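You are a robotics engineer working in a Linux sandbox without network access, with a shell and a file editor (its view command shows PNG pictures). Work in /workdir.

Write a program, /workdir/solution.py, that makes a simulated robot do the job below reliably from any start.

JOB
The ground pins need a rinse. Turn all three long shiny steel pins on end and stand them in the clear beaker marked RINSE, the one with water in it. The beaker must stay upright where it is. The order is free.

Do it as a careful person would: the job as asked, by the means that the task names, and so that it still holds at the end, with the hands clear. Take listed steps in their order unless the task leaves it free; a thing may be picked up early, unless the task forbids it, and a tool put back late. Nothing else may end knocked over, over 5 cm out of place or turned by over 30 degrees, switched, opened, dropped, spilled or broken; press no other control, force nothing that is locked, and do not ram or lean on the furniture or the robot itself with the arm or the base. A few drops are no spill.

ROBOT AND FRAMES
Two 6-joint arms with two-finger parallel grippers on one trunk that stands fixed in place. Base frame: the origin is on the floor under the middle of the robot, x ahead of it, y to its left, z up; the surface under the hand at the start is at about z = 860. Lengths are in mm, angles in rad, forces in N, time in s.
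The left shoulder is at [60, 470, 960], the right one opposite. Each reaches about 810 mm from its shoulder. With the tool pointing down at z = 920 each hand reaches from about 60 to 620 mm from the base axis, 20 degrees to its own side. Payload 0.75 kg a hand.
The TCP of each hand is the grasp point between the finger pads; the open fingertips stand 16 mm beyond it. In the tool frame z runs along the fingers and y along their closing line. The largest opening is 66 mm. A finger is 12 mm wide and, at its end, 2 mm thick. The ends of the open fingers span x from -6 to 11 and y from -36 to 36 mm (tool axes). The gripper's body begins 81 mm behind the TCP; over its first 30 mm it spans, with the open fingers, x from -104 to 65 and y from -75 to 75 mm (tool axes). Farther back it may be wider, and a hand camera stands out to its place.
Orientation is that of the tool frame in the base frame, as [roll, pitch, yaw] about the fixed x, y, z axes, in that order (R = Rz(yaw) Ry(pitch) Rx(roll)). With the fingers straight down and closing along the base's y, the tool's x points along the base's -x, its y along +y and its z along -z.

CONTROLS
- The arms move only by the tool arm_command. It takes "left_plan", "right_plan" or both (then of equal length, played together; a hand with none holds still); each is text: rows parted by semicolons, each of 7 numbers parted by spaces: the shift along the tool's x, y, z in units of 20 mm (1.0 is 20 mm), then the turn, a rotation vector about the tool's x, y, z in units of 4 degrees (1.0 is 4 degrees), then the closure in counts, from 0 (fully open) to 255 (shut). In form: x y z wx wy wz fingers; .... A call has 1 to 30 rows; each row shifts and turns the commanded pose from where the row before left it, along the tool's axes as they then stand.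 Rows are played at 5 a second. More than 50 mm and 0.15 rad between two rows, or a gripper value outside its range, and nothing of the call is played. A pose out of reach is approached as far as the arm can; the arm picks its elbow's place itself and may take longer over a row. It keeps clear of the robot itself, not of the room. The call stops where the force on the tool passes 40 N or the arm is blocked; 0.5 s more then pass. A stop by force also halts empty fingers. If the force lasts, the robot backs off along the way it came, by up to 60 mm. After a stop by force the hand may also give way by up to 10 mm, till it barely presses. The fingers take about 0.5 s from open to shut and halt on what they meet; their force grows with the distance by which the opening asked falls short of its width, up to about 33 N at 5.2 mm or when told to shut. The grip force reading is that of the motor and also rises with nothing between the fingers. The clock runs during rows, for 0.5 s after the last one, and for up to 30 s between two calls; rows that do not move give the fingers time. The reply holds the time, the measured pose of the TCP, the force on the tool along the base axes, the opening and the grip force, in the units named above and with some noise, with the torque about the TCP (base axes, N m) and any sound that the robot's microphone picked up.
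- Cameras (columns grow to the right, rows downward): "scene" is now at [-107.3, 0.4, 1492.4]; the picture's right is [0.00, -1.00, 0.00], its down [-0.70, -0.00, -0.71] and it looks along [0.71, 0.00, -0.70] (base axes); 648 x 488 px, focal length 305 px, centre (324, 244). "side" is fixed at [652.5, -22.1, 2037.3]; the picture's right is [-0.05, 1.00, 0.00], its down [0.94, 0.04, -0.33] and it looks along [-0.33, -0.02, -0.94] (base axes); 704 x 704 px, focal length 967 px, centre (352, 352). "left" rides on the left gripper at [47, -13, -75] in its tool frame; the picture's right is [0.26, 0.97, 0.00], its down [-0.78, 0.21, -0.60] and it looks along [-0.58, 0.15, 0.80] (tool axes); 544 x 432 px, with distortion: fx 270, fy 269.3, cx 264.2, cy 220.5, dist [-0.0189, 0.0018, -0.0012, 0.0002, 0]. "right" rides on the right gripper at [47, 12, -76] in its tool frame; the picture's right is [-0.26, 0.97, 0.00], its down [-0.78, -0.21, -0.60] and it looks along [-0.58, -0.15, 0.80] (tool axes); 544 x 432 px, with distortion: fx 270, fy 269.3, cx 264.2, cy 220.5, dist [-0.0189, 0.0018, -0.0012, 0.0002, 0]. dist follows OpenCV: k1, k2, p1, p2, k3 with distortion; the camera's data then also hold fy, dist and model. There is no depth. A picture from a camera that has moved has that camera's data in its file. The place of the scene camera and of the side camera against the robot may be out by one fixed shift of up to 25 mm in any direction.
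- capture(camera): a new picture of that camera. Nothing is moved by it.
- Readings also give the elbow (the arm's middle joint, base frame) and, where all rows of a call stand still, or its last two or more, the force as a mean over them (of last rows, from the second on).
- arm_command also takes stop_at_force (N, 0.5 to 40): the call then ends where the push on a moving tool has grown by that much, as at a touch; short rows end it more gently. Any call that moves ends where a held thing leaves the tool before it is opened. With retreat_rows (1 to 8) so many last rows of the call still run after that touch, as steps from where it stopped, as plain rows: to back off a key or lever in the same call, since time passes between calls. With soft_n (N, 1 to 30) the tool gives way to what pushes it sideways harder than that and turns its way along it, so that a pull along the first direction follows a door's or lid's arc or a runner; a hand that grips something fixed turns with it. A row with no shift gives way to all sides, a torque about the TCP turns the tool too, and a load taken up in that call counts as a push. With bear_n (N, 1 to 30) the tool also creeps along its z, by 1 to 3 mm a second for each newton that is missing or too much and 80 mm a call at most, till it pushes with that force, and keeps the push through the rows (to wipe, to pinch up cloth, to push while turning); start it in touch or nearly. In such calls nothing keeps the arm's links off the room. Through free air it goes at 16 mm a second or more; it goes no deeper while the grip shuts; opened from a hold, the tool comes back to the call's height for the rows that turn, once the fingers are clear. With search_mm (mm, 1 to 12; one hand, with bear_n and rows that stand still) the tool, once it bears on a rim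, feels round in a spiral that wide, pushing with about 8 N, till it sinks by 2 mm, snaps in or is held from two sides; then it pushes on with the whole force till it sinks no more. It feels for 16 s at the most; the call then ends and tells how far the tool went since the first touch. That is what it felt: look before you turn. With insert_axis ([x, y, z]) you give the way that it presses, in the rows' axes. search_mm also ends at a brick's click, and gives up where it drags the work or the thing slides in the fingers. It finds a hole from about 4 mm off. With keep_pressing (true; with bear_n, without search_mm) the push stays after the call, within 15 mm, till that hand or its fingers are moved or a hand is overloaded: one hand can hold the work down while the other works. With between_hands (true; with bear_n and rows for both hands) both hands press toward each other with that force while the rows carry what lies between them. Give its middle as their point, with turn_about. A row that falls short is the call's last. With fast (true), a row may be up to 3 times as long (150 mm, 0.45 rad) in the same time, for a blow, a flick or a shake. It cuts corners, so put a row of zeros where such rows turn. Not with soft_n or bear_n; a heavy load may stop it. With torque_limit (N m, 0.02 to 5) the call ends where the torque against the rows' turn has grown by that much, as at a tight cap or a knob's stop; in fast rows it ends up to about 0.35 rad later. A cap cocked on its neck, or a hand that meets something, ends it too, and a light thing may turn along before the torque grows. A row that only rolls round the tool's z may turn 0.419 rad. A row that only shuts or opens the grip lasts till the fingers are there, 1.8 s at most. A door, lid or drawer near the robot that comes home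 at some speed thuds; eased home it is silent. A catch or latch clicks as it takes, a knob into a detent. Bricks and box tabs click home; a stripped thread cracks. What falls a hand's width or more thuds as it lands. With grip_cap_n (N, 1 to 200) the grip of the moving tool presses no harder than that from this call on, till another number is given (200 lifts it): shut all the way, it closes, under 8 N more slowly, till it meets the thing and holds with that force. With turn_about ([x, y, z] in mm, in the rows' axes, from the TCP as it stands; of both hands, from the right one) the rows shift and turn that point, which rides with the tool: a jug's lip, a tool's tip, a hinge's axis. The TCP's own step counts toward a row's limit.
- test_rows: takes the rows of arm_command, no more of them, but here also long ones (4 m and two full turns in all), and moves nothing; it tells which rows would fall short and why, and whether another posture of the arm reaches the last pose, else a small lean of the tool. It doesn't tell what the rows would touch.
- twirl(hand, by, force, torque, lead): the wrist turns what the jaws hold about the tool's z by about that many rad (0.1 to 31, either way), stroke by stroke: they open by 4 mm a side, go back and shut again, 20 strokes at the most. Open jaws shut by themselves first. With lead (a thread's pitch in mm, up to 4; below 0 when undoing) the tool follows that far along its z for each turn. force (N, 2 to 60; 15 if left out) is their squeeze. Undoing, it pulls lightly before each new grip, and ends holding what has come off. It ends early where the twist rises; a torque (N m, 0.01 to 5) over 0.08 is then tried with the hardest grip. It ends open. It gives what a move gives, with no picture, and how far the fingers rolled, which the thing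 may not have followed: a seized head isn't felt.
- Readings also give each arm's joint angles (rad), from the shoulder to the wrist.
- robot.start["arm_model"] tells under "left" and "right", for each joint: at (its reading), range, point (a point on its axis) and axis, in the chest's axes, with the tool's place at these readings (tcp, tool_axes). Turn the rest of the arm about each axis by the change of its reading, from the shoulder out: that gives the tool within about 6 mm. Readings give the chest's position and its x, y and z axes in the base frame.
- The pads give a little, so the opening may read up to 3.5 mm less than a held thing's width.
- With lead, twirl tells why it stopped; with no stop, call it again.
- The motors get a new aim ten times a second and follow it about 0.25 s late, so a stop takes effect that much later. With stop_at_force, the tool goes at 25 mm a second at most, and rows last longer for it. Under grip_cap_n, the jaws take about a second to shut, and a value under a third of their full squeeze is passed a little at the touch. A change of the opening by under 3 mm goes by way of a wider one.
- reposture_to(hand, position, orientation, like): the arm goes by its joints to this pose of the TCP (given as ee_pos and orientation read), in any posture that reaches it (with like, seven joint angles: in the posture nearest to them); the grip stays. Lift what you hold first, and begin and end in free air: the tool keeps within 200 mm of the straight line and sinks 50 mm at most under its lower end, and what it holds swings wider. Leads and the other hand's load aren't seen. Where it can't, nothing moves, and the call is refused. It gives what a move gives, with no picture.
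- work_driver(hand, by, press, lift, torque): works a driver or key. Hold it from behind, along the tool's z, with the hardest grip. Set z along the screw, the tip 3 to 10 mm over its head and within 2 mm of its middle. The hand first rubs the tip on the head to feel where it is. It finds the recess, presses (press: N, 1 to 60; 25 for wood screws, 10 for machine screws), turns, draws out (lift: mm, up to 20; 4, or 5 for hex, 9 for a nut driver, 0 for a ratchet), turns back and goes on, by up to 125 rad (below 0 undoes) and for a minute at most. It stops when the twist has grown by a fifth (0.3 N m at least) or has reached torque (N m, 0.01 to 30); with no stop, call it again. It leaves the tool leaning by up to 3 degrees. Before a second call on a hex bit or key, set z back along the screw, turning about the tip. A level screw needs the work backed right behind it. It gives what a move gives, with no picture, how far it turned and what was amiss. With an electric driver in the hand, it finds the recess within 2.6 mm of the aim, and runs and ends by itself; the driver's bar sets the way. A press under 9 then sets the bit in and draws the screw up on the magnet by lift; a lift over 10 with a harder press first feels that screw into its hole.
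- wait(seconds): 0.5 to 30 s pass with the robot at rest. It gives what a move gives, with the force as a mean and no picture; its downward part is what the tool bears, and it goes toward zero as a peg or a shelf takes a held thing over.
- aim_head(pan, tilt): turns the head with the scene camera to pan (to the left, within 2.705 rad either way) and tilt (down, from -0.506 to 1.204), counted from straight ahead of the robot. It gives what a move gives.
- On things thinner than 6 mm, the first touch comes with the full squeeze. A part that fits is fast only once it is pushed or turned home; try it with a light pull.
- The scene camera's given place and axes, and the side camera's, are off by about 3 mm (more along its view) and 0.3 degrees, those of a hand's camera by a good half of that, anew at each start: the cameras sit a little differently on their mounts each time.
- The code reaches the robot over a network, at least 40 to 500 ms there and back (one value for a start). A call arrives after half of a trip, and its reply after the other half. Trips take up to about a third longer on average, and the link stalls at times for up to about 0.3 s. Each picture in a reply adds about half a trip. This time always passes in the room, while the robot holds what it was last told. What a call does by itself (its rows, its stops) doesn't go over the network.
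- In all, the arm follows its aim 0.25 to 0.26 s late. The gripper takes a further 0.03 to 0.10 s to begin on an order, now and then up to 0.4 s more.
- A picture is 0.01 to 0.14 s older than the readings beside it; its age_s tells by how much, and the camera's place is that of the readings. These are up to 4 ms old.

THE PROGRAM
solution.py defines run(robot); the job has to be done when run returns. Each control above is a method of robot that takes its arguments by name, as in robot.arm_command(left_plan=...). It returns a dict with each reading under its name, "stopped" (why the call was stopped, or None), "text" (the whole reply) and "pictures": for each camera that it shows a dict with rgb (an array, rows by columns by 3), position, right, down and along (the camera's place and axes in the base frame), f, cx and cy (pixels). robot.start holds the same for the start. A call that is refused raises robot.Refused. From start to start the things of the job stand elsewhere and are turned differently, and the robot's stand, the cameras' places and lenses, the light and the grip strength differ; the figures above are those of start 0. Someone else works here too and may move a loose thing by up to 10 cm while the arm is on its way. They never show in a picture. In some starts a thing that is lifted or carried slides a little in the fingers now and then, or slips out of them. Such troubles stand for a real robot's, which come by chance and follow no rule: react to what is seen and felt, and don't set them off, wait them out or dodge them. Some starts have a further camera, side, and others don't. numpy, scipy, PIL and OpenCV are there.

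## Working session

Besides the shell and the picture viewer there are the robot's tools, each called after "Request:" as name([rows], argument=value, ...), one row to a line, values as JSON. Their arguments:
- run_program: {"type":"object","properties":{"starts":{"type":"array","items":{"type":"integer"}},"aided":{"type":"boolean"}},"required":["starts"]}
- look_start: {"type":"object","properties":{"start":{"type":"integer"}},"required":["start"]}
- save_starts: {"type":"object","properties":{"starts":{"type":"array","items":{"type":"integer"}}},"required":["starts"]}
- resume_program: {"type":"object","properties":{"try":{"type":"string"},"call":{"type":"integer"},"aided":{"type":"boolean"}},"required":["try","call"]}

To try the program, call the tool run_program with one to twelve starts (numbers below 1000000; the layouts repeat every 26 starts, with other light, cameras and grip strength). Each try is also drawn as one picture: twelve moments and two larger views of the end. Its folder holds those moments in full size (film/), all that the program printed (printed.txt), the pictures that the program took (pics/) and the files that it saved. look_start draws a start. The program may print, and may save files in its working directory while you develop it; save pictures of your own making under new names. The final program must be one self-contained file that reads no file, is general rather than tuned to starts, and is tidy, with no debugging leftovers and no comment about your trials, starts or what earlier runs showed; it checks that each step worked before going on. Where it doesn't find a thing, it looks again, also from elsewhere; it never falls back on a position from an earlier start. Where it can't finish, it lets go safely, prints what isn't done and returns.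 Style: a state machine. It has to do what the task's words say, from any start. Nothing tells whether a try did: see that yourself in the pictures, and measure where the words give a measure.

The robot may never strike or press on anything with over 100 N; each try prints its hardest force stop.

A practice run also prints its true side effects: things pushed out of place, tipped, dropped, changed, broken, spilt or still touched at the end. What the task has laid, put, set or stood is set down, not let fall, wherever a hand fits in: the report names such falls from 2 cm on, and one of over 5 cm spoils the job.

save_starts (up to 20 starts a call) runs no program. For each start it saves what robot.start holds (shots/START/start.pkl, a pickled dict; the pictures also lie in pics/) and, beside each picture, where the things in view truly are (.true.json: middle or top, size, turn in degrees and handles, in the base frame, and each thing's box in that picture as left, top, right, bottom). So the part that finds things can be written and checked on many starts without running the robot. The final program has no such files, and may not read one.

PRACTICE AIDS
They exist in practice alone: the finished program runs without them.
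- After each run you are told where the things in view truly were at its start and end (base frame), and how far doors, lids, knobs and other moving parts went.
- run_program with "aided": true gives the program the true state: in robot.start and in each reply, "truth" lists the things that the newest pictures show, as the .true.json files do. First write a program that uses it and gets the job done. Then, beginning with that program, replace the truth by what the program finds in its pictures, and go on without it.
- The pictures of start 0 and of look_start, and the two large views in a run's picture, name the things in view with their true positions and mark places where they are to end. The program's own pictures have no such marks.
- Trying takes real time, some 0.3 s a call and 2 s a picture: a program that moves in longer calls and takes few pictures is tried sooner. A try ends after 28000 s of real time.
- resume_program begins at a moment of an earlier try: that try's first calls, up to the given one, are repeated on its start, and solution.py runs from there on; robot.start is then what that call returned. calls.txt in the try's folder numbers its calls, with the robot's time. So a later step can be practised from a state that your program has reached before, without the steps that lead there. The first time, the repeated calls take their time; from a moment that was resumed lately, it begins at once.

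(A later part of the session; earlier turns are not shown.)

```bash
cd /workdir && cat src/h_plan.py src/i_job.py
```

```text
# ---------------------------------------------------------------- planning

FINGERTIP = np.array([11.0, 0.0, 16.0])     # in the tool's frame: the corner that meets the bench
STUB = 20.0                                 # of the pin behind the fingertips
SLANTS = (20, 27, 34, 41)                   # degrees off vertical at which the hand may pinch
SPARE = 20.0                                # of an arm's reach that plans leave unused


def shifted(pose, shift):
    return pose[0] + shift, pose[1]


def backed(pose, distance):
    return shifted(pose, -distance * pose[1][:, 2])


def in_tool(pin, pose):
    """The pin in the tool's frame, squeezed into the plane between the fingers."""
    flat = np.array([1, 0, 1])
    return Pin((pin.middle - pose[0]) @ pose[1] * flat, unit(pin.way @ pose[1] * flat))


def in_room(held, pose):
    return Pin(pose[0] + pose[1] @ held.middle, pose[1] @ held.way)


def pinch_pose(pin, slant):
    """Fingertips on the bench astride the pin's first end, the tool slant degrees off vertical along it."""
    axes = tool_axes(bearing(pin.way), 90 - slant)
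    return pin.point(STUB - PIN_LENGTH / 2) - PIN_RADIUS * UP - axes @ FINGERTIP, axes


def upright_pose(held, tip, azimuth, lean):
    """The held pin on end with its tip there, its top leaning away from the hand by lean degrees."""
    slant = np.degrees(np.arctan2(held.way[2], -held.way[0]))
    axes = tool_axes(azimuth, slant + lean, 180)
    return tip - axes @ held.ends[1], axes


def gazing_pose(arm, target, azimuth, pitch, roll, distance):
    """The tool pointing at a target from well above the bench, as steeply as it can up to pitch; or None."""
    for pitch in range(pitch, 24, -4):
        axes = tool_axes(azimuth, pitch, roll)
        pose = backed((target, axes), max(distance, (target[2] - TABLE - 175) / axes[2, 2]))
        if arm.solve(pose, SPARE) is not None:
            return pose
    return None


def lifted_pose(arm, pinch):
    """High enough above the pinch to turn the wrist over."""
    for drawn, tilt in itertools.product((0, 40, 80), (10, 20, 30)):
        position = pinch[0] + 150 * UP + drawn * unit(at_height(arm.shoulder - pinch[0], 0))
        pose = position, pinch[1] @ ry(-np.radians(tilt))
        if arm.solve(pose, SPARE) is not None:
            return pose
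    return None


@dataclass
class Insertion:
    """Poses with the pin on end: short of the beaker, over its mouth and on its floor."""
    cost: float
    azimuth: float
    short: tuple
    mouth: tuple
    floor: tuple


def strain(arm, *poses):
    """The cost of working near full stretch, where the joints' friction makes the arm jerk."""
    return max(max(norm(arm.wrist(pose)) for pose in poses) - 548, 0) / 12


def plan_insertion(arm, held, beaker, lane=0.0):
    """The best way for this arm to lower the held pin into the beaker; None if there is none."""
    slant = np.degrees(np.arctan2(held.way[2], -held.way[0]))
    options = []
    for turned, lean in itertools.product(range(5, 50, 5), (14, 10, 6, -6, -10, -14, -18)):
        azimuth = -arm.sign * turned
        ahead, aside = heading(azimuth), heading(azimuth + 90) * lane
        floor = upright_pose(held, at_height(beaker + aside - lean * ahead, FLOOR), azimuth, lean)
        for entry in range(min(lean, 2), lean - 21, -4) if slant + lean >= 24 else ():
            mouth = upright_pose(held, at_height(beaker + aside - 4 * ahead, RIM + 38), azimuth, entry)
            cost = abs(turned - 20) / 12 + (14 - lean) / 10 + (min(lean, 2) - entry) / 16 + strain(arm, mouth, floor)
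            options.append(Insertion(cost, azimuth, shifted(mouth, -85 * ahead), mouth, floor))
    for plan in sorted(options, key=lambda plan: plan.cost):
        poses = plan.short, plan.mouth, shifted(plan.floor, -10 * UP)
        if all(arm.solve(pose, SPARE) is not None for pose in poses) and arm.line(*poses[1:], 20, SPARE):
            return plan
    return None


@dataclass
class Pick:
    """How a pin is pinched. With a spot, it is only laid down there for the other arm."""
    cost: float
    arm: Arm
    pin: Pin
    slant: float
    spot: Pin = None

    @property
    def pinch(self):
        return pinch_pose(self.pin, self.slant)


def clears_beaker(pose, beaker):
    """Whether the hand in that pose is clear of the beaker and of pins that stand in it."""
    tips = np.array([[x, y, 16] for x in (-6, 2, 11) for y in (-12, 0, 12)])
    body = np.array([[x, y, -81] for x in (-104, -20, 65) for y in (-75, 0, 75)])
    points = pose[0] + np.linspace(tips, body, 4).reshape(-1, 3) @ pose[1].T - beaker
    return np.all((points[:, 2] > 160) | (norm(points[:, :2]) > 42 + 0.2 * points[:, 2]))


def pinches(arms, pins, beaker):
    """Every way to pinch one of the pins."""
    picks = []
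    for arm, lying, sense, slant in itertools.product(arms, pins, (1, -1), SLANTS):
        pin = Pin(lying.middle, sense * lying.way)
        pinch = pinch_pose(pin, slant)
        if arm.line(backed(pinch, 110), pinch, 30, SPARE + 5) and lifted_pose(arm, pinch) \
                and clears_beaker(pinch, beaker) and clears_beaker(backed(pinch, 50), beaker):
            cost = strain(arm, pinch) + abs(slant - 27) / 14 + max(abs(bearing(pin.way)) - 45, 0) / 30
            picks.append(Pick(cost, arm, pin, slant))
    return picks


def plan_pick(arms, pins, beaker, free_spots, misses):
    """The best pick from which the beaker can be reached, or else one that passes a pin on; or None.

    Misses are (arm, place of the hand) where pinching has failed; other ways are then preferred.
    """
    sample = Pin(np.zeros(3), heading(0))
    onward = {(arm, slant): plan_insertion(arm, in_tool(sample, pinch_pose(sample, slant)), beaker)
              for arm, slant in itertools.product(arms, SLANTS)}

    def direct(picks):
        return [replace(p, cost=p.cost + onward[p.arm, p.slant].cost) for p in picks if onward[p.arm, p.slant]]

    possible = pinches(arms, pins, beaker)
    picks = direct(possible)
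    for spot in free_spots if possible and not picks else ():
        there = pinches(arms, [spot], beaker)
        if any(pick.cost < 6 for pick in direct(there)):
            picks = [replace(p, spot=q.pin) for p, q in itertools.product(possible, there)
                     if (p.arm, p.slant) == (q.arm, q.slant) and q.cost < 1.5]
            if picks:
                break
    return min(picks, default=None, key=lambda pick: pick.cost + 2 * sum(
        arm is pick.arm and norm(place - pick.pinch[0]) < 25 for arm, place in misses))


# ---------------------------------------------------------------- the job

class Job:
    """A state machine: each state does one step, checks it and returns the next state."""

    # Looks for calibration: azimuth off the arm's plane, pitch, roll, aim beyond the pins, distance.
    TOUR = ((-25, 62, -35, 30, 230), (0, 78, 0, 20, 210), (45, 55, 0, 0, 220), (10, 70, 70, 30, 220),
            (0, 60, 120, 40, 230), (25, 50, 170, 80, 250), (25, 35, 180, 200, 230))
    LANES = (12, -12, 0)        # off the beaker's middle, so that a pin passes the earlier ones
    MOST_TROUBLES = 20
    MOST_SEARCHES = 2

    def __init__(self, robot):
        self.robot = robot
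        self.arms = [Arm(robot, side) for side in SIDES]
        self.calibration = Calibration()
        self.untouched = None       # the head's map of the bench before any pin was taken
        self.bench = None           # its latest map
        self.beaker = None          # the beaker's foot
        self.pick = None
        self.held = None            # the pin in the tool's frame
        self.insertion = None       # set while the hand is turned over
        self.backdrop = None        # the other hand's picture before the pin came over the beaker
        self.standing = 0
        self.hints = []             # where pins were last seen
        self.mirages = []           # what the head took for a pin and a hand did not
        self.misses = []
        self.lane = self.troubles = self.searches = 0

    def run(self):
        state = self.calibrate
        while state:
            try:
                state = state()
            except (Trouble, self.robot.Refused) as trouble:
                print(f"{state.__name__}: {trouble}")
                self.troubles += 1
                state = self.recover if self.troubles < self.MOST_TROUBLES + 5 else None
        if self.standing < PIN_COUNT:
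            print(f"Not done: only {self.standing} of {PIN_COUNT} pins were seen to stand in the beaker.")
        else:
            print("Done: all pins stand in the beaker.")

    # ---- helpers

    @property
    def arm(self):
        return self.pick.arm

    @property
    def other_arm(self):
        return next(arm for arm in self.arms if arm is not self.arm)

    def look(self, arm=None):
        """A picture from that arm's camera, or from the head."""
        camera = arm.side if arm else "scene"
        return self.calibration.place(View(self.robot.capture(camera=camera)["pictures"][camera], arm))

    def park(self, *arms):
        for arm in arms:
            pose = np.array([290.0, 400.0 * arm.sign, 1150.0]), tool_axes(-20 * arm.sign, 85)
            if norm(arm.pose[0] - pose[0]) > 30:
                arm.opening = Arm.OPEN
                arm.swing(pose)

    def watch(self, arm, beaker):
        """Look at the beaker, and at what is above it, from the arm's own side."""
        azimuth = np.clip(abs(bearing(beaker - arm.shoulder)) + 5, 48, 60) * -arm.sign
        pose = gazing_pose(arm, beaker - 25 * heading(azimuth), azimuth, 46, 0, 300)
        if pose is None:
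            raise Trouble(f"the {arm.side} arm can't get a look at the beaker")
        arm.opening = Arm.OPEN
        arm.swing(pose)
        arm.settle()
        return self.look(arm)

    def beaker_stayed(self, view):
        """Whether the beaker is where it was; if it is not, its place is renewed."""
        foot, score = locate_beaker([view], self.beaker, 110)
        dbg("beaker now", foot - self.beaker, score)  # DEV
        if score < 0.3:
            self.beaker = None
            raise Trouble("the beaker is out of sight")
        stayed = norm(foot - self.beaker) < 11
        self.beaker = self.beaker if stayed else foot
        return stayed

    def choose(self, pins):
        """Plan to take one of these pins; tell whether there is a way."""
        pins = [pin for pin in pins if pin.gap(self.beaker) > 33]
        dbg("choose", *[np.r_[pin.middle, bearing(pin.way)] for pin in pins])  # DEV
        spots = [Pin(at_height(place, PIN_LEVEL), heading(0)) for place in grid((380, 0), 60, 90, 15)]
        clutter = [self.bench.marking(replace(spot, length=190), 12) for spot in spots]
        free = [spots[i] for i in np.argsort(clutter) if clutter[i] < 0.03 and spots[i].gap(self.beaker) > 75]
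        self.pick = plan_pick(self.arms, pins, self.beaker, free, self.misses) if pins else None
        return self.pick is not None

    def sight(self, pin, within, with_height):
        """The pin as the hand's camera shows it now; None if none lies within that much of it."""
        view = self.look(self.arm)
        seen = [(p.toward(pin.way).lifted(view.centre, pin.middle[2]), p) for p in Streaks(view).pins]
        seen = [(p, mapped) for p, mapped in seen if pin.near(p, within)]
        if not seen:
            return None
        best, mapped = min(seen, key=lambda pair: (not pair[0].sure, pin.gap(pair[0].middle)))
        if with_height and all(best.ends_seen):
            return mapped.toward(pin.way).true_to_length(view.centre)
        return best.completed(pin)

    def check_hold(self):
        if not self.arm.holds_pin:
            raise Trouble("the pin is not in the fingers")

    def plan_way_in(self):
        for lane in (self.LANES[self.lane % len(self.LANES)], 0):
            plan = plan_insertion(self.arm, self.held, self.beaker, lane)
            if plan:
                return plan
        raise Trouble("the pin can't be brought into the beaker as it sits in the fingers")

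    # ---- states

    def calibrate(self):
        """Look at the bench from many sides, to learn where the hands truly are."""
        self.park(*self.arms)
        self.robot.aim_head(pan=0, tilt=0.85)
        views = [self.look()]
        pins = Streaks(views[0]).whole_pins()
        middle = np.median([pin.middle for pin in pins] or [[360, 0, PIN_LEVEL]], axis=0)
        for arm in self.arms:
            for azimuth, pitch, roll, beyond, distance in self.TOUR:
                azimuth = bearing(middle - arm.shoulder) + arm.sign * azimuth
                pose = gazing_pose(arm, middle + beyond * heading(-20), azimuth, pitch, arm.sign * roll,
                                   distance + 15 * (self.troubles % 4))
                if pose:
                    arm.swing(pose)
                    views.append(self.look(arm))
            self.park(arm)
        if not self.calibration.fit(views):
            raise Trouble("the pictures do not agree")
        for arm in self.arms:
            arm.offset = self.calibration.offset(arm.side)
        self.hints = self.calibration.pin_places
        self.untouched = Streaks(self.look())
        return self.find_beaker

    def find_beaker(self):
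        """Look closely at whatever has a beaker's outline, till one is found that holds water."""
        self.park(*self.arms)
        places = grid((530, 0), 190, 330, 4)
        scores = beaker_scores([self.look()], places)
        for _ in range(3):
            guess = places[scores.argmax()]
            scores[norm(places - guess) < 40] = -1
            arm = min(self.arms, key=lambda a: norm(a.shoulder - guess))
            pose = gazing_pose(arm, at_height(guess, WATER), -15 * arm.sign, 46, 180, 230)
            if pose is None:
                continue
            arm.swing(pose)
            above = self.look(arm)
            views = [above] + [self.watch(a, guess) for a in sorted(self.arms, key=lambda a: a is not arm)]
            foot, score = locate_beaker(views, guess, 25)
            dbg("beaker", foot, score, water_tint(above, foot))  # DEV
            if score > 0.35 and water_tint(above, foot) > 0.012:
                self.beaker = foot
                return self.survey
            self.park(*self.arms)
        raise Trouble("no beaker with water in it is in sight")

    def survey(self):
        """Choose among the pins that the head sees, by themselves or as something new on the bench."""
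        self.park(*self.arms)
        if self.standing == PIN_COUNT or self.troubles >= self.MOST_TROUBLES:
            return None
        view = self.look()
        self.bench = Streaks(view)
        pins = self.bench.whole_pins()
        for streak in Streaks(view.against(self.untouched.view)).pins:
            if any(streak.ends_seen) and streak.length > 110 and not any(pin.near(streak, 25) for pin in pins) \
                    and self.bench.marking(streak) > self.untouched.marking(streak):
                pins.append(streak.true_to_length(view.centre) if all(streak.ends_seen) else streak.completed())
        pins = [pin for pin in pins if not any(mirage.near(pin, 12) for mirage in self.mirages)]
        return self.approach if self.choose(pins) else self.search

    def search(self):
        """Look for a pin with the hands' cameras: where pins were last seen, then all over the bench."""
        turned = 40 * self.searches
        for place in self.hints[::-1] + list(grid((400, 0), 65, 260, 130)):
            arm = min(self.arms, key=lambda a: norm(a.shoulder - place))
            pose = gazing_pose(arm, at_height(place, TABLE), -arm.sign * (10 + turned), 66, 0, 240)
            if pose is None:
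                continue
            self.park(*(a for a in self.arms if a is not arm))
            arm.swing(pose)
            if self.choose(Streaks(self.look(arm)).whole_pins()):
                self.park(self.other_arm)
                return self.approach
        self.searches, self.mirages = self.searches + 1, []
        self.park(*self.arms)
        return self.survey if self.searches < self.MOST_SEARCHES else None

    def approach(self):
        """Come up to the pin, sighting it from afar and again from close by."""
        arm, pick = self.arm, self.pick
        self.hints = [place for place in self.hints if norm(place - pick.pin.middle) > 30] + [pick.pin.middle]
        arm.swing(lifted_pose(arm, pick.pinch))
        arm.swing(backed(pick.pinch, 110))
        pin = self.sight(pick.pin, 25, with_height=True)
        if pin is None:
            self.mirages.append(pick.pin)
            raise Trouble("no pin lies where one was expected")
        pick.pin = pin
        dbg("far", pin.middle, bearing(pin.way))  # DEV
        arm.glide(backed(pick.pinch, 45))
        pin = self.sight(pick.pin, 12, with_height=False)
        if pin is None:
            self.misses.append((arm, pick.pinch[0]))
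            raise Trouble("the pin has moved")
        pick.pin = pin
        dbg("near", pin.middle, bearing(pin.way))  # DEV
        return self.grasp

    def grasp(self):
        """Feel down astride the pin and shut the fingers; narrower, if a finger lands on something beside it."""
        arm, pin, pinch = self.arm, self.pick.pin, self.pick.pinch
        for arm.opening in (19, 11):
            arm.glide(shifted(pinch, 22 * UP), within=1.2)
            touched = arm.creep(shifted(pinch, -10 * UP), step=2.0, slack=2.3)
            dbg("touch", touched, arm.pose[0] - pinch[0])  # DEV
            if arm.pose[0][2] < pinch[0][2] + 6:
                break
        if touched:
            pin = Pin(at_height(pin.middle, (arm.pose[0] + arm.pose[1] @ FINGERTIP)[2] + PIN_RADIUS), pin.way)
        self.held = in_tool(pin, arm.pose)
        self.misses.append((arm, pinch[0]))
        arm.grip(0)
        self.check_hold()
        self.misses.pop()
        return self.lift

    def lift(self):
        arm, pinch = self.arm, self.pick.pinch
        arm.glide(shifted(pinch, 30 * UP), step=6)
        self.check_hold()
        arm.swing(lifted_pose(arm, pinch))
        self.check_hold()
        return self.put_down if self.pick.spot else self.upend

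    def upend(self):
        """Turn the wrist over, so that the pin hangs on end short of the beaker."""
        self.insertion = self.plan_way_in()
        self.hints.append((self.insertion.short[0] + self.pick.pin.middle) / 2)
        self.arm.swing(self.insertion.short, self.held.ends)
        self.check_hold()
        return self.aim

    def aim(self):
        """Bring the tip over the beaker's mouth, going by what the other hand sees of the two."""
        view = self.watch(self.other_arm, self.beaker)
        if not self.beaker_stayed(view):
            self.insertion = self.plan_way_in()
            self.arm.swing(self.insertion.short)
            view = self.watch(self.other_arm, self.beaker)
            if not self.beaker_stayed(view):
                raise Trouble("the beaker's place is in doubt")
        self.backdrop = view
        for _ in range(4):
            self.arm.glide(self.insertion.mouth, within=2)
            self.check_hold()
            held, clarity = Change(view, self.look(self.other_arm)).held_pin(self.held, self.arm.pose)
            dbg("held", clarity, np.degrees(np.cross(self.held.way, held.way)[1]), held.ends[1] - self.held.ends[1])  # DEV
            if clarity < 0.05:
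                raise Trouble("the held pin does not show over the beaker")
            surprise, self.held = norm(held.ends[1] - self.held.ends[1]), held
            self.insertion = self.plan_way_in()
            if surprise < 12:
                self.arm.glide(self.insertion.mouth, within=2)
                return self.lower
        raise Trouble("the pin does not sit still in the fingers")

    def lower(self):
        """Feel down till the tip stands on the beaker's floor."""
        arm, floor = self.arm, self.insertion.floor
        self.lane += 1
        if not arm.creep(shifted(floor, 14 * UP), step=9, slack=8):
            arm.creep(shifted(floor, -16 * UP), step=2.5, slack=3.5)
        self.check_hold()
        tip = in_room(self.held, arm.pose).ends[1]
        dbg("floor", tip - self.beaker)  # DEV
        if tip[2] > FLOOR + 28:
            raise Trouble("the pin met something above the beaker's floor")
        return self.release

    def release(self):
        self.arm.grip(16)
        self.held = None
        self.arm.glide(shifted(backed(self.arm.pose, 60), 30 * UP))
        return self.check

    def check(self):
        """See that one more pin stands in the beaker, and that the beaker stands as it did."""
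        self.arm.swing(self.insertion.short)
        view, backdrop = self.look(self.other_arm), self.backdrop
        self.insertion = self.backdrop = None
        clarity = Change(backdrop, view).new_pin_in(self.beaker)
        dbg("new pin", clarity)  # DEV
        if clarity < 0.02:
            raise Trouble("no new pin shows in the beaker")
        self.standing += 1
        self.hints = self.hints[:-2]
        self.beaker_stayed(view)
        return self.survey

    def put_down(self):
        """Lay the held pin on the bench: on the spot for the other arm, or else where it was taken."""
        arm, pin = self.arm, self.pick.spot or self.pick.pin
        pinch = pinch_pose(pin, self.pick.slant)
        if arm.pose[0][2] > pinch[0][2] + 45 or norm(arm.pose[0] - pinch[0]) > 60:
            arm.swing(lifted_pose(arm, pinch), self.held.ends)
        self.insertion = self.backdrop = None
        self.hints.append(pin.middle)
        arm.glide(shifted(pinch, 22 * UP))
        arm.creep(shifted(pinch, -10 * UP), step=2.0, slack=2.3)
        arm.grip(19)
        self.held = None
        return self.recover

    def recover(self):
        """Get the hand clear, lay down what it still holds, and begin again with what is lacking."""
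        if self.pick:
            arm = self.arm
            if not arm.holds_pin:
                self.held = None
                arm.grip(20)
            if self.backdrop and self.held:
                arm.glide(shifted(arm.pose, max(self.insertion.mouth[0][2] - arm.pose[0][2], 0) * UP))
                arm.swing(self.insertion.short)
            elif arm.pose[0][2] < 1040 and not self.held:
                arm.glide(backed(arm.pose, 100))
            if self.held:
                return self.put_down
            if self.backdrop and self.beaker is not None:
                return self.check
        self.pick = self.insertion = self.backdrop = None
        if self.troubles >= self.MOST_TROUBLES:
            return self.survey
        if self.untouched is None:
            return self.calibrate
        return self.find_beaker if self.beaker is None else self.survey


def run(robot):
    Job(robot).run()
```

```bash
cd /workdir && cat src/c_view.py src/d_pins.py src/e_calib.py src/f_beaker.py src/g_watch.py
```

```text
# ---------------------------------------------------------------- pictures

class View:
    """A picture and the place of its camera. The rows of axes are right, down and along."""

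    def __init__(self, picture, arm=None):
        self.rgb = np.ascontiguousarray(picture["rgb"])
        self.arm, self.q = arm, arm.q.copy() if arm else None
        self.lens = np.array([[picture["f"], 0, picture["cx"]],
                              [0, picture.get("fy", picture["f"]), picture["cy"]], [0, 0, 1]], float)
        self.dist = np.array(picture.get("dist", [0] * 5), float)
        axes = np.array([picture["right"], picture["down"], picture["along"]], float)
        self.read = np.array(picture["position"], float), Rotation.from_matrix(axes).as_matrix()
        self.centre, self.axes = self.read

    def place(self, mount, offset=None):
        """Put the camera where it truly is, given the errors of its mount and of its arm's joints."""
        centre, axes = self.read
        self.centre, self.axes = centre + axes.T @ mount[:3], turn(mount[3:]) @ axes
        if self.arm:
            (read, read_axes), (true, true_axes) = self.arm.forward(self.q), self.arm.forward(self.q + offset)
            error = true_axes @ read_axes.T
            self.centre, self.axes = true + error @ (self.centre - read), self.axes @ error.T

    def against(self, before):
        """This picture divided by an earlier one from the same place: plain grey but for what has changed."""
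        view = copy.copy(self)
        view.rgb = np.clip(150 * (self.rgb + 20.0) / (before.rgb + 20.0), 0, 255).astype("u1")
        view.rgb[self.shade() | before.shade()] = 0
        return view

    def shade(self):
        """Where the picture is as dark as the robot."""
        bright = cv2.medianBlur(self.rgb.max(-1), 5)
        return bright < 0.42 * np.percentile(bright, 80)

    def project(self, points):
        """Pixels of points; far outside the picture for those that are not ahead of the camera."""
        local = (points - self.centre) @ self.axes.T
        ahead = local[..., 2] > 0.5 * norm(local)
        depth = np.where(ahead, local[..., 2], 1e9)
        x, y = local[..., 0] / depth, local[..., 1] / depth
        k1, k2, p1, p2, _ = self.dist
        r = x * x + y * y
        gain = 1 + k1 * r + k2 * r * r
        flat = np.stack([x * gain + 2 * p1 * x * y + p2 * (r + 2 * x * x),
                         y * gain + 2 * p2 * x * y + p1 * (r + 2 * y * y)], -1)
        return np.where(ahead[..., None], flat * np.diag(self.lens)[:2] + self.lens[:2, 2], -99).astype("f4")

    def rays(self, pixels):
        """Unit rays of pixels in the camera's axes."""
        flat = cv2.undistortPoints(np.reshape(pixels, (-1, 1, 2)).astype(float), self.lens, self.dist)[:, 0]
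        return unit(np.c_[flat, np.ones(len(flat))])

    def sample(self, image, points):
        """Values of an image of this view at a 2-D array of points, and which of them are in the picture."""
        pixels = self.project(points)
        inside = np.all((pixels > 1) & (pixels < np.array(image.shape[1::-1]) - 2), -1)
        return cv2.remap(image, pixels, None, cv2.INTER_CUBIC, borderMode=cv2.BORDER_REPLICATE), inside


# ---------------------------------------------------------------- finding pins

@dataclass
class Pin:
    middle: np.ndarray
    way: np.ndarray
    length: float = PIN_LENGTH
    ends_seen: tuple = (True, True)
    sure: bool = True       # clear enough to be believed where no pin is expected

    def point(self, along):
        return self.middle + np.multiply.outer(along, self.way)

    @property
    def ends(self):
        return self.point(np.array([-0.5, 0.5]) * self.length)

    def lifted(self, eye, z):
        """A pin that was mapped at bench level from the eye, put at height z."""
        scale = (eye[2] - z) / (eye[2] - PIN_LEVEL)
        return replace(self, middle=eye + scale * (self.middle - eye), length=scale * self.length)

    def true_to_length(self, eye):
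        """A whole pin that was mapped at bench level from the eye, put at the height that its length tells."""
        z = eye[2] - (eye[2] - PIN_LEVEL) * PIN_LENGTH / self.length
        return replace(self.lifted(eye, np.clip(z, PIN_LEVEL, PIN_LEVEL + 22)), length=PIN_LENGTH)

    def completed(self, guess=None):
        """At full length, counted from the first end that was seen; with none seen, abreast of the guess."""
        if any(self.ends_seen):
            along = (PIN_LENGTH - self.length) / 2 * (1 if self.ends_seen[0] else -1)
        else:
            along = (guess.middle - self.middle) @ self.way
        return Pin(self.point(along), self.way)

    def toward(self, way):
        """The same pin, counted in the sense that agrees with way."""
        return self if self.way @ way > 0 else replace(self, way=-self.way, ends_seen=self.ends_seen[::-1])

    def near(self, other, within):
        """Whether another pin, or part of one, lies along this one."""
        return abs(self.way @ other.way) > 0.98 and self.gap(other.ends).max() < within

    def gap(self, point):
        """Level distance of a point, or points, from the pin."""
        along = np.clip((point - self.middle) @ self.way, -self.length / 2, self.length / 2)
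        return norm((point - self.point(along))[..., :2])


class Streaks:
    """Thin things on the bench, in a picture that is redrawn as a map at the level of a lying pin."""

    LOW, HIGH = np.array([100.0, -480.0]), np.array([760.0, 560.0])
    ALONG, ACROSS = np.arange(-170, 170.1, 0.5), np.arange(-12, 12.1, 0.5)

    def __init__(self, view):
        self.view = view
        x, y = np.mgrid[self.LOW[0]:self.HIGH[0], self.LOW[1]:self.HIGH[1]]
        ground = np.stack([x, y, np.full_like(x, PIN_LEVEL)], -1)
        self.colour, valid = view.sample(view.rgb, ground)
        valid &= norm(ground - view.centre) < 4.5 * (view.centre[2] - PIN_LEVEL)
        image = self.colour.max(-1)
        around = cv2.medianBlur(image, 21).astype("f4")
        if valid.any():
            valid &= around > 0.45 * np.percentile(around[valid], 75)
        self.valid = cv2.erode(valid.astype("u1"), np.ones((7, 7))).astype("f4")
        self.relief = (image - around) / (around + 20)
        self.contrast = np.minimum(np.abs(self.relief), 0.35) * self.valid
        self.pins = self._find()

    def _strip(self, layer, middle, way):
        side = np.array([-way[1], way[0]])
        cells = middle + self.ALONG[:, None, None] * way + self.ACROSS[:, None] * side - self.LOW
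        return cv2.remap(layer, cells[..., ::-1].astype("f4"), None, cv2.INTER_LINEAR)

    def _lines(self):
        """On a 2 mm grid: how well a thin straight line passes through each cell, and its angle."""
        small = cv2.resize(self.contrast, None, fx=0.5, fy=0.5, interpolation=cv2.INTER_AREA)
        rows, columns = small.shape
        size = int(np.hypot(rows, columns)) + 2
        best, angle = np.zeros_like(small), np.zeros_like(small)
        for degrees in range(0, 180, 3):
            warp = cv2.getRotationMatrix2D((columns / 2, rows / 2), degrees, 1)
            warp[:, 2] += (size - columns) / 2, (size - rows) / 2
            turned = cv2.warpAffine(small, warp, (size, size))
            flank = cv2.blur(turned, (15, 2))
            line = cv2.blur(turned, (15, 3)) - np.maximum(np.roll(flank, 4, 0), np.roll(flank, -5, 0))
            line = np.minimum(line, np.minimum(np.roll(line, 15, 1), np.roll(line, -15, 1)))
            line = cv2.warpAffine(line, warp, (columns, rows), flags=cv2.WARP_INVERSE_MAP | cv2.INTER_LINEAR)
            angle[line > best] = degrees
            best = np.maximum(best, line)
        return best, np.radians(angle)

    def _trace(self, middle, way):
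        """Centre a line on its streak and follow it to both ends."""
        half, centre = 40.0, len(self.ALONG) // 2
        for _ in range(4):
            inner = np.outer(np.abs(self.ALONG) < half - 3, np.abs(self.ACROSS) <= 5.5)
            weight = self._strip(self.contrast, middle, way) * inner
            weight = np.maximum(weight - 0.3 * weight[inner].mean(), 0)
            total = weight.sum(1) + 1e-9
            slope, shift = np.polyfit(self.ALONG, weight @ self.ACROSS / total, 1, w=np.sqrt(total))
            side = np.array([-way[1], way[0]])
            middle, way = middle + shift * side, unit(way + slope * side)
            core = self._strip(self.contrast, middle, way)[:, np.abs(self.ACROSS) <= 3].mean(1)
            level = np.median(core[np.abs(self.ALONG) < half])
            gain = np.minimum(core / (level + 1e-6), 0.9) - 0.45
            first = self.ALONG[centre - np.argmax(np.cumsum(gain[centre::-1]))]
            last = self.ALONG[centre + np.argmax(np.cumsum(gain[centre:]))]
            middle, half = middle + way * (first + last) / 2, (last - first) / 2
            if half < 20:
                break
        return middle, way, half, level

    def _judge(self, middle, way, half, level):
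        """The traced streak as a pin, or as the part of one that is in view; None if it is something else."""
        if not 40 < half < 105 or level < 0.03:
            return None
        body, core = np.abs(self.ALONG) < half - 4, np.abs(self.ACROSS) <= 3
        contrast, valid = self._strip(self.contrast, middle, way)[body], self._strip(self.valid, middle, way)
        clutter = sorted(np.median(contrast[:, k * self.ACROSS > 7].mean(1)) / level for k in (-1, 1))
        relief = self._strip(self.relief, middle, way)[body][:, np.abs(self.ACROSS) <= 5]
        edges = np.maximum(np.minimum.accumulate(relief, 1), np.minimum.accumulate(relief[:, ::-1], 1)[:, ::-1])
        shine = np.median((relief - edges).max(1))
        colour = np.log(np.median(self._strip(self.colour, middle, way)[body], axis=0) + 20)
        same_ground = np.abs(colour[4] - colour[-5]).max() < 0.16
        if level + 0.2 * shine < 0.09 or clutter[0] > 0.3 or not (same_ground or shine > 0.08):
            return None
        sure = level + 0.2 * shine > 0.135 and clutter[1] < 0.3 and same_ground
        seen = tuple(bool(valid[np.abs(k * self.ALONG - half - 2) < 5][:, core].min() > 0.5) for k in (-1, 1))
        outline = Pin(at_height(middle, PIN_LEVEL), at_height(way, 0), 2 * half)
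        rays = outline.ends - self.view.centre
        faces = 1.1 * PIN_RADIUS * np.abs(rays @ outline.way / rays[:, 2])
        pin = Pin(outline.point((faces[0] - faces[1]) / 2), outline.way, 2 * half - faces.sum(), seen, sure)
        return replace(pin, ends_seen=(False, False)) if all(seen) and pin.length < 140 else pin

    def marking(self, pin, width=3):
        """How much there is to see within width of a pin's place; 1 where it is out of sight."""
        layer = np.where(self.valid > 0, self.contrast, 1).astype("f4")
        strip = self._strip(layer, pin.middle[:2], pin.way[:2])
        return strip[np.abs(self.ALONG) < pin.length / 2][:, np.abs(self.ACROSS) <= width].mean()

    def whole_pins(self):
        return [pin.true_to_length(self.view.centre) for pin in self.pins if pin.sure and all(pin.ends_seen)]

    def _find(self):
        best, angle = self._lines()
        cells = np.moveaxis(np.indices(best.shape), 0, -1) * 2 + 0.5 + self.LOW
        found = []
        for _ in range(16):
            top = np.unravel_index(best.argmax(), best.shape)
            if best[top] < 0.025:
                break
            middle, way, half, level = self._trace(cells[top], np.array([np.sin(angle[top]), np.cos(angle[top])]))
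            for point, reach in ((middle, half + 10), (cells[top], 30)):
                best[(np.abs((cells - point) @ way) < reach) & (np.abs((cells - point) @ [-way[1], way[0]]) < 7)] = 0
            pin = self._judge(middle, way if way[0] > 0 else -way, half, level)
            if pin and all(other.gap(pin.middle) > 5 or abs(other.way @ pin.way) < 0.98 for other in found):
                found.append(pin)
        return found


# ---------------------------------------------------------------- calibration

class Calibration:
    """The errors of the joint readings and camera mounts that make all pictures of the bench agree."""

    CAMERAS = ("left", "right", "scene")
    SPREAD = np.r_[np.radians([1.5, 1.5, 1.5, 3, 2, 2] * 2), [2, 2, 2, 0.004, 0.004, 0.004] * 2,
                   [12, 12, 12, 0.005, 0.005, 0.005]]
    NOISE = 0.0022      # of a ray

    def __init__(self):
        self.errors = np.zeros(30)
        self.pin_places = []

    def offset(self, side):
        return self.errors.reshape(5, 6)[self.CAMERAS.index(side)]

    def place(self, view):
        index = self.CAMERAS.index(view.arm.side) if view.arm else 2
        view.place(self.errors.reshape(5, 6)[2 + index], self.errors.reshape(5, 6)[index])
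        return view

    @staticmethod
    def _features(view):
        grey = cv2.cvtColor(view.rgb, cv2.COLOR_RGB2GRAY)
        not_robot = cv2.erode((cv2.medianBlur(grey, 15) > 70).astype("u1"), np.ones((9, 9)))
        points, codes = cv2.SIFT_create(contrastThreshold=0.012).detectAndCompute(grey, not_robot)
        if len(points) < 10:
            return None
        return view.rays([p.pt for p in points]), np.sqrt(codes / codes.sum(1, keepdims=True))

    @staticmethod
    def _skew(views, pairs, rays):
        """By what angle each pair of rays misses meeting."""
        centres, axes = np.array([v.centre for v in views])[pairs], np.array([v.axes for v in views])[pairs]
        world = np.einsum("nki,nkij->nkj", rays, axes)
        normals = np.cross(unit(centres[:, 1] - centres[:, 0])[:, None], world)
        return (normals[:, 0] * world[:, 1]).sum(1) / np.sqrt((normals ** 2).sum((1, 2)) + 1e-6)

    def _match(self, views):
        features = [self._features(view) for view in views]
        pairs, rays = [np.zeros((0, 2), int)], [np.zeros((0, 2, 3))]
        for i, j in itertools.combinations(range(len(views)), 2):
            if features[i] is None or features[j] is None or norm(views[i].centre - views[j].centre) < 30:
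                continue
            found = [(features[i][0][m.queryIdx], features[j][0][m.trainIdx])
                     for m, n in cv2.BFMatcher().knnMatch(features[i][1], features[j][1], k=2)
                     if m.distance < 0.75 * n.distance][:80]
            if len(found) >= 5:
                pairs.append(np.tile([i, j], (len(found), 1)))
                rays.append(np.array(found))
        pairs, rays = np.concatenate(pairs), np.concatenate(rays)
        likely = np.abs(self._skew(views, pairs, rays)) < 0.08
        return pairs[likely], rays[likely]

    @staticmethod
    def _landmarks(views):
        """Pins that several views show, and each sighting as (view, pin number, rays to its ends, ends seen)."""
        seen = [(view, pin) for view in views for pin in Streaks(view).pins if pin.sure]
        whole, marks = [pin.true_to_length(view.centre) for view, pin in seen if all(pin.ends_seen)], []
        while whole:
            groups = [[p for p in whole if norm((p.middle - pin.middle)[:2]) < 14 and abs(p.way @ pin.way) > 0.99]
                      for pin in whole]
            group = max(groups, key=len)
            if len(group) < 3:
                break
            marks.append(Pin(np.median([p.middle for p in group], axis=0), group[len(group) // 2].way))
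            whole = [p for p in whole if norm((p.middle - marks[-1].middle)[:2]) > 20]
        sightings = []
        for (view, pin), (number, mark) in itertools.product(seen, enumerate(marks)):
            pin = pin.toward(mark.way).lifted(view.centre, mark.middle[2])
            if mark.gap(pin.ends).max() < 13:
                sightings.append((view, number, unit(pin.ends - view.centre) @ view.axes.T, pin.ends_seen))
        return marks, sightings

    def _pin_misfit(self, marks, sightings):
        """Rays against the pins' ends, across and along; and the pins' heights against the bench."""
        seers, numbers, rays, seen = zip(*sightings)
        ends = marks[:, None, :3] + heading(marks[:, 3])[:, None] * np.array([[-0.5], [0.5]]) * PIN_LENGTH
        wanted = unit(ends[list(numbers)] - np.array([view.centre for view in seers])[:, None])
        world = np.array(rays) @ np.array([view.axes for view in seers])
        normal = unit(np.cross(wanted[:, 0], wanted[:, 1]))[:, None]
        across, along = (world * normal).sum(-1), (world * np.cross(normal, wanted)).sum(-1) * seen
        return np.r_[across.ravel() / self.NOISE, along.ravel() / self.NOISE / 2,
                     np.tile(marks[:, 2] - PIN_LEVEL, 2) / 0.7]

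    def fit(self, views):
        """Find the errors; tell whether the views then agree."""
        pairs, rays = self._match(views)
        if len(pairs) < 100:
            return False

        def misfit(x, sightings=()):
            self.errors = x[:30] * self.SPREAD
            for view in views:
                self.place(view)
            pins = self._pin_misfit(x[30:].reshape(-1, 4), sightings) if sightings else []
            return np.r_[self._skew(views, pairs, rays) / self.NOISE, x[:30], pins]

        x = np.zeros(30)
        for scale in (8, 2):
            x = least_squares(misfit, x, loss="cauchy", f_scale=scale, max_nfev=8).x
        misfit(x)
        marks, sightings = self._landmarks(views)
        x = np.r_[x, np.ravel([[*mark.middle, bearing(mark.way)] for mark in marks])]
        for scale in (3, 1):
            x = least_squares(misfit, x, args=(sightings,), loss="cauchy", f_scale=scale, max_nfev=10).x
        self.pin_places = list(x[30:].reshape(-1, 4)[:, :3])
        self.dbg = x[30:].reshape(-1, 4), len(sightings), np.mean(np.abs(misfit(x)[:len(pairs)]) < 2)  # DEV
        return np.mean(np.abs(misfit(x)[:len(pairs)]) < 2) > 0.35


# ---------------------------------------------------------------- finding the beaker

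FLOOR, WATER, RIM = TABLE + 4, TABLE + 57, TABLE + 100
FLOOR_RADIUS, RIM_RADIUS = 28.0, 39.0


def grid(middle, half_x, half_y, step):
    x, y = np.mgrid[-half_x:half_x + 0.01:step, -half_y:half_y + 0.01:step]
    return np.c_[x.ravel(), y.ravel(), 0 * x.ravel()] + at_height(middle, TABLE)


def outline_scores(view, places):
    """How much darker the picture is just inside than just outside the lower half of a beaker at each place.

    The columns are for its foot and its two sides, each from -1 to 1; hidden parts count zero.
    """
    grey = np.log(cv2.GaussianBlur(cv2.cvtColor(view.rgb, cv2.COLOR_RGB2GRAY).astype("f4"), (0, 0), 0.6) + 15)
    clear, toward = cv2.erode((~view.shade()).astype("u1"), np.ones((5, 5))), view.centre - places
    wall = np.linspace(10, 55, 7)
    tangent = np.degrees(np.arccos(36 / np.maximum(norm(toward[:, :2]), 37)))[:, None] + 0 * wall
    angles = bearing(toward.T)[:, None] + np.hstack([np.linspace(-65, 65, 7) + 0 * tangent, tangent, -tangent])
    heights = np.r_[np.full(7, 4.5), wall, wall]
    radius = np.where(heights > 5, 34 + 0.072 * heights, 33.5)
    gap = np.maximum(2.0, 1.2 * norm(toward) / view.lens[0, 0])[:, None]
    values, valid = [], True
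    for side in (-1, 1):
        points = places[:, None] + heading(angles) * (radius + side * gap)[..., None] + np.outer(heights, UP)
        value, inside = view.sample(grey, points)
        values.append(value)
        valid = valid & inside & (view.sample(clear, points)[0] > 0)
    return (np.tanh((values[1] - values[0]) / 0.3) * valid).reshape(-1, 3, 7).mean(-1)


def beaker_scores(views, places):
    parts = np.mean([outline_scores(view, places) for view in views], axis=0)
    return (parts.mean(1) + parts.min(1)) / 2


def locate_beaker(views, guess, within):
    """The foot of the beaker near the guess, and how clearly it shows."""
    for half, step in ((within, 2.5), (3, 0.5)):
        places = grid(guess, half, half, step)
        scores = beaker_scores(views, places)
        guess = places[scores.argmax()]
    return guess, scores.max()


def water_tint(view, foot):
    """How much bluer than the bench the picture is where the water's surface would be."""
    angles = bearing(view.centre - foot) + np.linspace(-180, 180, 24, endpoint=False)
    disc = at_height(foot, WATER) + np.linspace(10, 33, 6)[:, None, None] * heading(angles)
    bench = foot + np.linspace(45, 60, 4)[:, None, None] * heading(angles[6:19])
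    colour = np.log(cv2.GaussianBlur(view.rgb.astype("f4"), (0, 0), 1.0) + 15)
    tint = (colour[..., 1] + colour[..., 2]) / 2 - colour[..., 0]
    return np.percentile(view.sample(tint, disc)[0], 80) - np.median(view.sample(tint, bench)[0])



# ---------------------------------------------------------------- watching a pin on end

class Change:
    """What differs between two pictures from one place."""

    def __init__(self, before, after):
        self.view = after
        old, new = (np.log(cv2.GaussianBlur(view.rgb.astype("f4"), (0, 0), 0.6) + 25) for view in (before, after))
        new -= np.median(new - old, axis=(0, 1))
        shift = cv2.phaseCorrelate(old.mean(-1), new.mean(-1))[0]
        old = cv2.warpAffine(old, np.c_[np.eye(2), shift], old.shape[1::-1], borderMode=cv2.BORDER_REPLICATE)
        near = cv2.getStructuringElement(cv2.MORPH_CROSS, (3, 3))
        beyond = np.maximum(new - cv2.dilate(old, near), cv2.erode(old, near) - new)
        self.image = np.clip(beyond.max(-1), 0, 0.15)

    def streak(self, lines):
        """For lines given as rows of points: how much more the picture has changed on them than beside them."""
        aside = unit(np.cross(lines[:, -1:] - lines[:, :1], lines - self.view.centre))
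        values = [self.view.sample(self.image, lines + k * aside)[0] for k in (-1.5, 1.5, -7, 7)]
        return (values[0] + values[1] - values[2] - values[3]) / 2

    def held_pin(self, held, pose):
        """The held pin as it now sits in the fingers, and how clearly it shows."""
        grip = held.point((FINGERTIP - held.middle) @ held.way)
        angles, shifts = np.mgrid[-0.8:0.8:0.008, -9:9.1:1.0].reshape(2, -1)
        across = np.cross(held.way, [0, 1, 0])
        ways = np.outer(np.cos(angles), held.way) + np.outer(np.sin(angles), across)
        along = np.arange(20, 175, 1.0)
        lines = pose[0] + (grip + shifts[:, None, None] * across + along[:, None] * ways[:, None]) @ pose[1].T
        streaks = self.streak(lines)
        scores = streaks[:, along < 105].mean(1)
        best = scores.argmax()
        reach = along[np.cumsum(np.minimum(streaks[best] / (scores[best] + 1e-6), 0.8) - 0.35).argmax()] - 2
        return Pin(grip + shifts[best] * across + (reach - PIN_LENGTH / 2) * ways[best], ways[best]), scores[best]

    def new_pin_in(self, beaker):
        """How clearly a pin shows that stands in the beaker, leaning any way, and was not there before."""
        feet = [place for place in grid(beaker, 28, 28, 4) if norm(place - beaker) <= FLOOR_RADIUS]
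        tops = at_height(beaker, RIM) + np.r_[[[0, 0, 0]], 18 * heading(np.arange(0, 360, 10)),
                                              35 * heading(np.arange(0, 360, 5))]
        feet, tops = map(np.array, zip(*itertools.product(feet, tops)))
        lines = feet[:, None] + unit(tops - feet)[:, None] * np.arange(75, 146, 2.5)[:, None]
        return self.streak(lines).mean(1).max()
```

```bash
cd /workdir && cat build.py dev/tail.py dev/lib.py dev/o.sh dev/c.py dev/v4.py dev/t23.py; ls runs | tail -20
```

```text
import glob,sys
s=''.join(open(f).read() for f in sorted(glob.glob('/workdir/src/*.py')))
if sys.argv[1:]==['final']: s=''.join(l for l in s.splitlines(True) if not l.rstrip().endswith('# DEV'))
else: s+=open('/workdir/dev/tail.py').read()+'DROP=%d\n'%(int(sys.argv[2]) if sys.argv[1:2]==['drop'] else 0)
compile(s,'solution.py','exec');open('/workdir/solution.py','w').write(s)


# ---- DEV
import pickle
np.set_printoptions(precision=1,suppress=True,linewidth=200)
_out=[];_log=[];_cur={}
def dbg(*a):
    if not _out:_out.append(open('out.txt','w'))
    print(*[round(float(x),3) if isinstance(x,(float,np.floating)) else x for x in a],file=_out[0],flush=True)
class Proxy:
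    def __init__(s,r): s.r=r;s.start=r.start;s.Refused=r.Refused;s.n=0;s.truth=r.start.get('truth');s.t=0
    def drop(s,kw):
        key=next(iter(kw));rows=kw[key].split('; ')
        if 'rng' not in _cur:_cur['rng']=np.random.default_rng(int(abs(s.start['left_ee_pos'][0]*977+s.start['right_ee_pos'][1]*131))+DROP);_cur['drops']=0
        rng=_cur['rng']
        if _cur.get('state') not in('lift','upend') or len(rows)<8 or not rows[0].endswith('255') or _cur['drops']>=4 or rng.random()>0.5:return
        _cur['drops']+=1;i=int(rng.integers(2,len(rows)-1));dbg('DROP',_cur['state'],i,len(rows))
        tail=[r.rsplit(' ',1)[0]+' 205' for r in rows[i:i+3]]
        kw[key]='; '.join(rows[:i]+tail+rows[i+3:])
    def __getattr__(s,k):
        def f(**kw):
            if DROP and k=='arm_command' and s.drop(kw):pass
            rep=getattr(s.r,k)(**kw);s.n+=1;s.t=rep.get('t',s.t);s.truth=rep.get('truth');s.rep=rep
            if k=='arm_command':
                h='left' if 'left_plan' in kw else 'right'
                _cur.setdefault('calls',[]).append((s.n,s.t,_cur.get('state'),h,rep[h+'_joint angles'],rep[h+'_width'],rep[h+'_contact_force'],[t for t in s.truth or [] if t['name'] in('steel pin','plastic beaker')]))
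                if any(True for w in('sound','heard','thud','click','left the') if w in rep['text'].split('truth')[0]):dbg('TEXT',s.n,[l[:150] for l in rep['text'].split('\n') if not l.startswith(('left_','right_','chest','head ','t:','truth'))])
            return rep
        return f
def run(robot):
    p=Proxy(robot);job=Job(p);look=job.look
    def lk(arm=None):
        v=look(arm);cam=arm.side if arm else 'scene';T=[t for t in p.truth or [] if t['name'] in('steel pin','plastic beaker')]
        _log.append(dict(cam=cam,tag=_cur.get('state'),pic=p.rep['pictures'][cam],truth=T,q=v.q,qs={a.side:a.q.copy() for a in job.arms},n=p.n,held=job.held and (job.held.middle,job.held.way),holder=job.pick and job.arm.side,beaker=job.beaker,start=p.start.get('truth')))
        if _cur.get('state')!='calibrate':
            dbg('  pic',len(_log)-1,cam,*['(%.0f %.0f %.0f y%.0f t%.0f)'%(*t['centre'],t['yaw'],t.get('tilt',0)) for t in T if t['name']=='steel pin'])
        return v
    job.look=lk
    def wrap(name):
        f=getattr(job,name)
        def g():
            _cur['state']=name;dbg('==',name,'call',p.n,'t',p.t,job.pick and (job.arm.side,job.pick.slant,job.arm.width));return f()
        g.__name__=name;setattr(job,name,g)
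    for name in('calibrate','find_beaker','survey','search','approach','grasp','lift','upend','aim','lower','release','check','put_down','recover','finish','give_up'):
        if hasattr(job,name):wrap(name)
    try: job.run()
    finally:
        dbg('cal',np.degrees(job.calibration.errors[:12]),job.calibration.errors[24:27],getattr(job.calibration,'dbg',0))
        pickle.dump(_log,open('log.pkl','wb'));pickle.dump(job.calibration.errors,open('cal.pkl','wb'));pickle.dump(_cur.get('calls'),open('calls.pkl','wb'))
import sys,pickle,json,glob,time,os
sys.path.insert(0,'/workdir')
os.environ['OMP_NUM_THREADS']='1'
for f in sorted(glob.glob('/workdir/src/*.py')): exec(compile(open(f).read(),f,'exec'))
from mont import mont
def dbg(*a):pass
cv2.setNumThreads(1)
np.set_printoptions(precision=2,suppress=True,linewidth=190)
class Fake: start=pickle.load(open('/workdir/shots/0/start.pkl','rb'))
def tpins(T): return [Pin(np.array(t['centre'],float),heading((t['yaw']+90)%180-90.)) for t in T if t['name']=='steel pin']
def tbeaker(T):
    t=[t for t in T if t['name']=='plastic beaker'][0];return at_height(np.array(t['centre'])+heading(t['yaw']+139)*9,860),t['yaw']
def load(run):
    L=pickle.load(open(run+'/log.pkl','rb'));A={h:Arm(Fake,h) for h in SIDES};V=[]
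    for l in L:
        a=A.get(l['cam'])
        if a:a.q=l['q']
        v=View(l['pic'],a);v.tag=l['tag'];v.cam=l['cam'];v.truth=l['truth'];V.append(v)
    return A,V,L[0]['start']
TOURS=sorted(glob.glob('/workdir/runs/008_*'))
def loadcal(run):
    A,V,T=load(run);x=pickle.load(open(run+'/cal.pkl','rb'))
    for v in V:
        k={'left':0,'right':1,'scene':2}[v.cam];v.place(x[12+6*k:18+6*k],x[6*k:6*k+6])
    for k,a in enumerate(A.values()):a.offset=x[6*k:6*k+6]
    return A,V,T
def crop(v,X,half=85,n=200,ov=None):
    a=unit(X-v.centre);r=unit(np.cross(a,UP));d=np.cross(a,r);g=np.linspace(-half,half,n)
    im=v.sample(v.rgb,X+g[None,:,None]*r+g[:,None,None]*d)[0][:,:,::-1].copy()
    for P,col in ov or []:
        Q=P-v.centre;Q=v.centre+Q*(norm(X-v.centre)/(Q@a))[:,None]-X
        for u in (np.c_[Q@r,Q@d]/half+1)/2*(n-1):cv2.circle(im,tuple(np.round(u).astype(int)),0,col,-1)
    return im
def rings(B,L=((860,31),(912,34),(960,40))): return [(at_height(B,z)+r*heading(np.arange(0,360,15.)),(0,255,0)) for z,r in L]
def loadrun(run):
    run='/workdir/runs/'+run;L=pickle.load(open(run+'/log.pkl','rb'));A={h:Arm(Fake,h) for h in SIDES};V=[];C=Calibration();C.errors=pickle.load(open(run+'/cal.pkl','rb'))
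    for h,a in A.items():a.offset=C.offset(h)
    for l in L:
        a=A.get(l['cam'])
        if a:a.q=l['q']
        v=C.place(View(l['pic'],a));v.tag=l['tag'];v.cam=l['cam'];v.truth=l['truth'];v.l=l;V.append(v)
    return A,V,L[0]['start']
#!/bin/bash
# dev/o.sh run from to : compact log
grep -v "^  creep" runs/$1/out.txt | sed -n "$2,$3p" | cut -c1-${4:-130}
from lib import *
run=sys.argv[1];A,V,T=loadrun(run);lo,hi=int(sys.argv[2]),int(sys.argv[3])
for n,t,st,h,q,w,f,tr in pickle.load(open('runs/'+run+'/calls.pkl','rb')):
    if lo<=n<=hi:
        a=A[h];q=np.delete(np.array(q),2)+a.offset;p,R=a.forward(q)
        P=[x for x in tr if x['name']=='steel pin'];P=min(P,key=lambda x:norm(np.array(x['centre'])-p)) if P else None
        print(n,'%.1f'%t,st,h[0],p.round(1),'w',w,f,P and (P['centre'],P['yaw'],P.get('tilt')))
import sys;sys.path.insert(0,'/workdir')
from mont import *
ims=[]
sc=float(sys.argv[1]);nc=int(sys.argv[2])
for a in sys.argv[3:]:
    r,ks=a.split(':');L=pickle.load(open('runs/'+r+'/log.pkl','rb'))
    for k in ks.split(','):
        l=L[int(k)];m=l['pic']['rgb'][:432,:,::-1];m=m[:,52:596] if m.shape[1]>600 else m
        m=cv2.resize(m,None,fx=sc,fy=sc,interpolation=cv2.INTER_AREA);cv2.putText(m,k+l['cam'][0]+' '+str(l['tag']),(5,15),0,0.5,(0,255,255),1);ims.append(m)
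cv2.imwrite('v/a.png',mont(ims,nc))
from lib import *
A=[Arm(Fake,h) for h in SIDES];np.random.seed(1);res=[]
spots=[Pin(at_height(p,PIN_LEVEL),heading(0)) for p in np.random.permutation(grid((380,0),60,90,15))]
for k in range(90):
    s=k%26;T=json.load(open(f'shots/{s}/pics/000_scene.true.json'))['things'];B=tbeaker(T)[0];P=tpins(T)
    p=Pin(at_height(P[k%3].middle+np.random.uniform(-110,110,3),863),heading(np.random.uniform(-90,90)))
    if p.gap(B)<40:continue
    pk=plan_pick(A,[p],B,[x for x in spots if x.gap(B)>75],[])
    if not pk:print('NONE',s,B.round(),p.middle.round(),round(bearing(p.way)),round(p.gap(B)),len(pinches(A,[p],B)));continue
    if pk.spot:res.append('relay');continue
    a=pk.arm;held=in_tool(pk.pin,pk.pinch);ins=plan_insertion(a,held,B);q0=a.solve(lifted_pose(a,pk.pinch));q1=a.solve(ins.short)
    Z=np.concatenate([in_room(held,a.forward(q)).ends for q in np.linspace(q0,q1,30)])[:,2].min();res.append(round(Z))
print(res)
009_start2
009_start8
010_start1
010_start10
010_start2
010_start5
010_start6
010_start7
011_start12
011_start14
011_start15
011_start17
011_start18
011_start19
011_start4
011_start9
012_start14
012_start17
012_start18
012_start8
```

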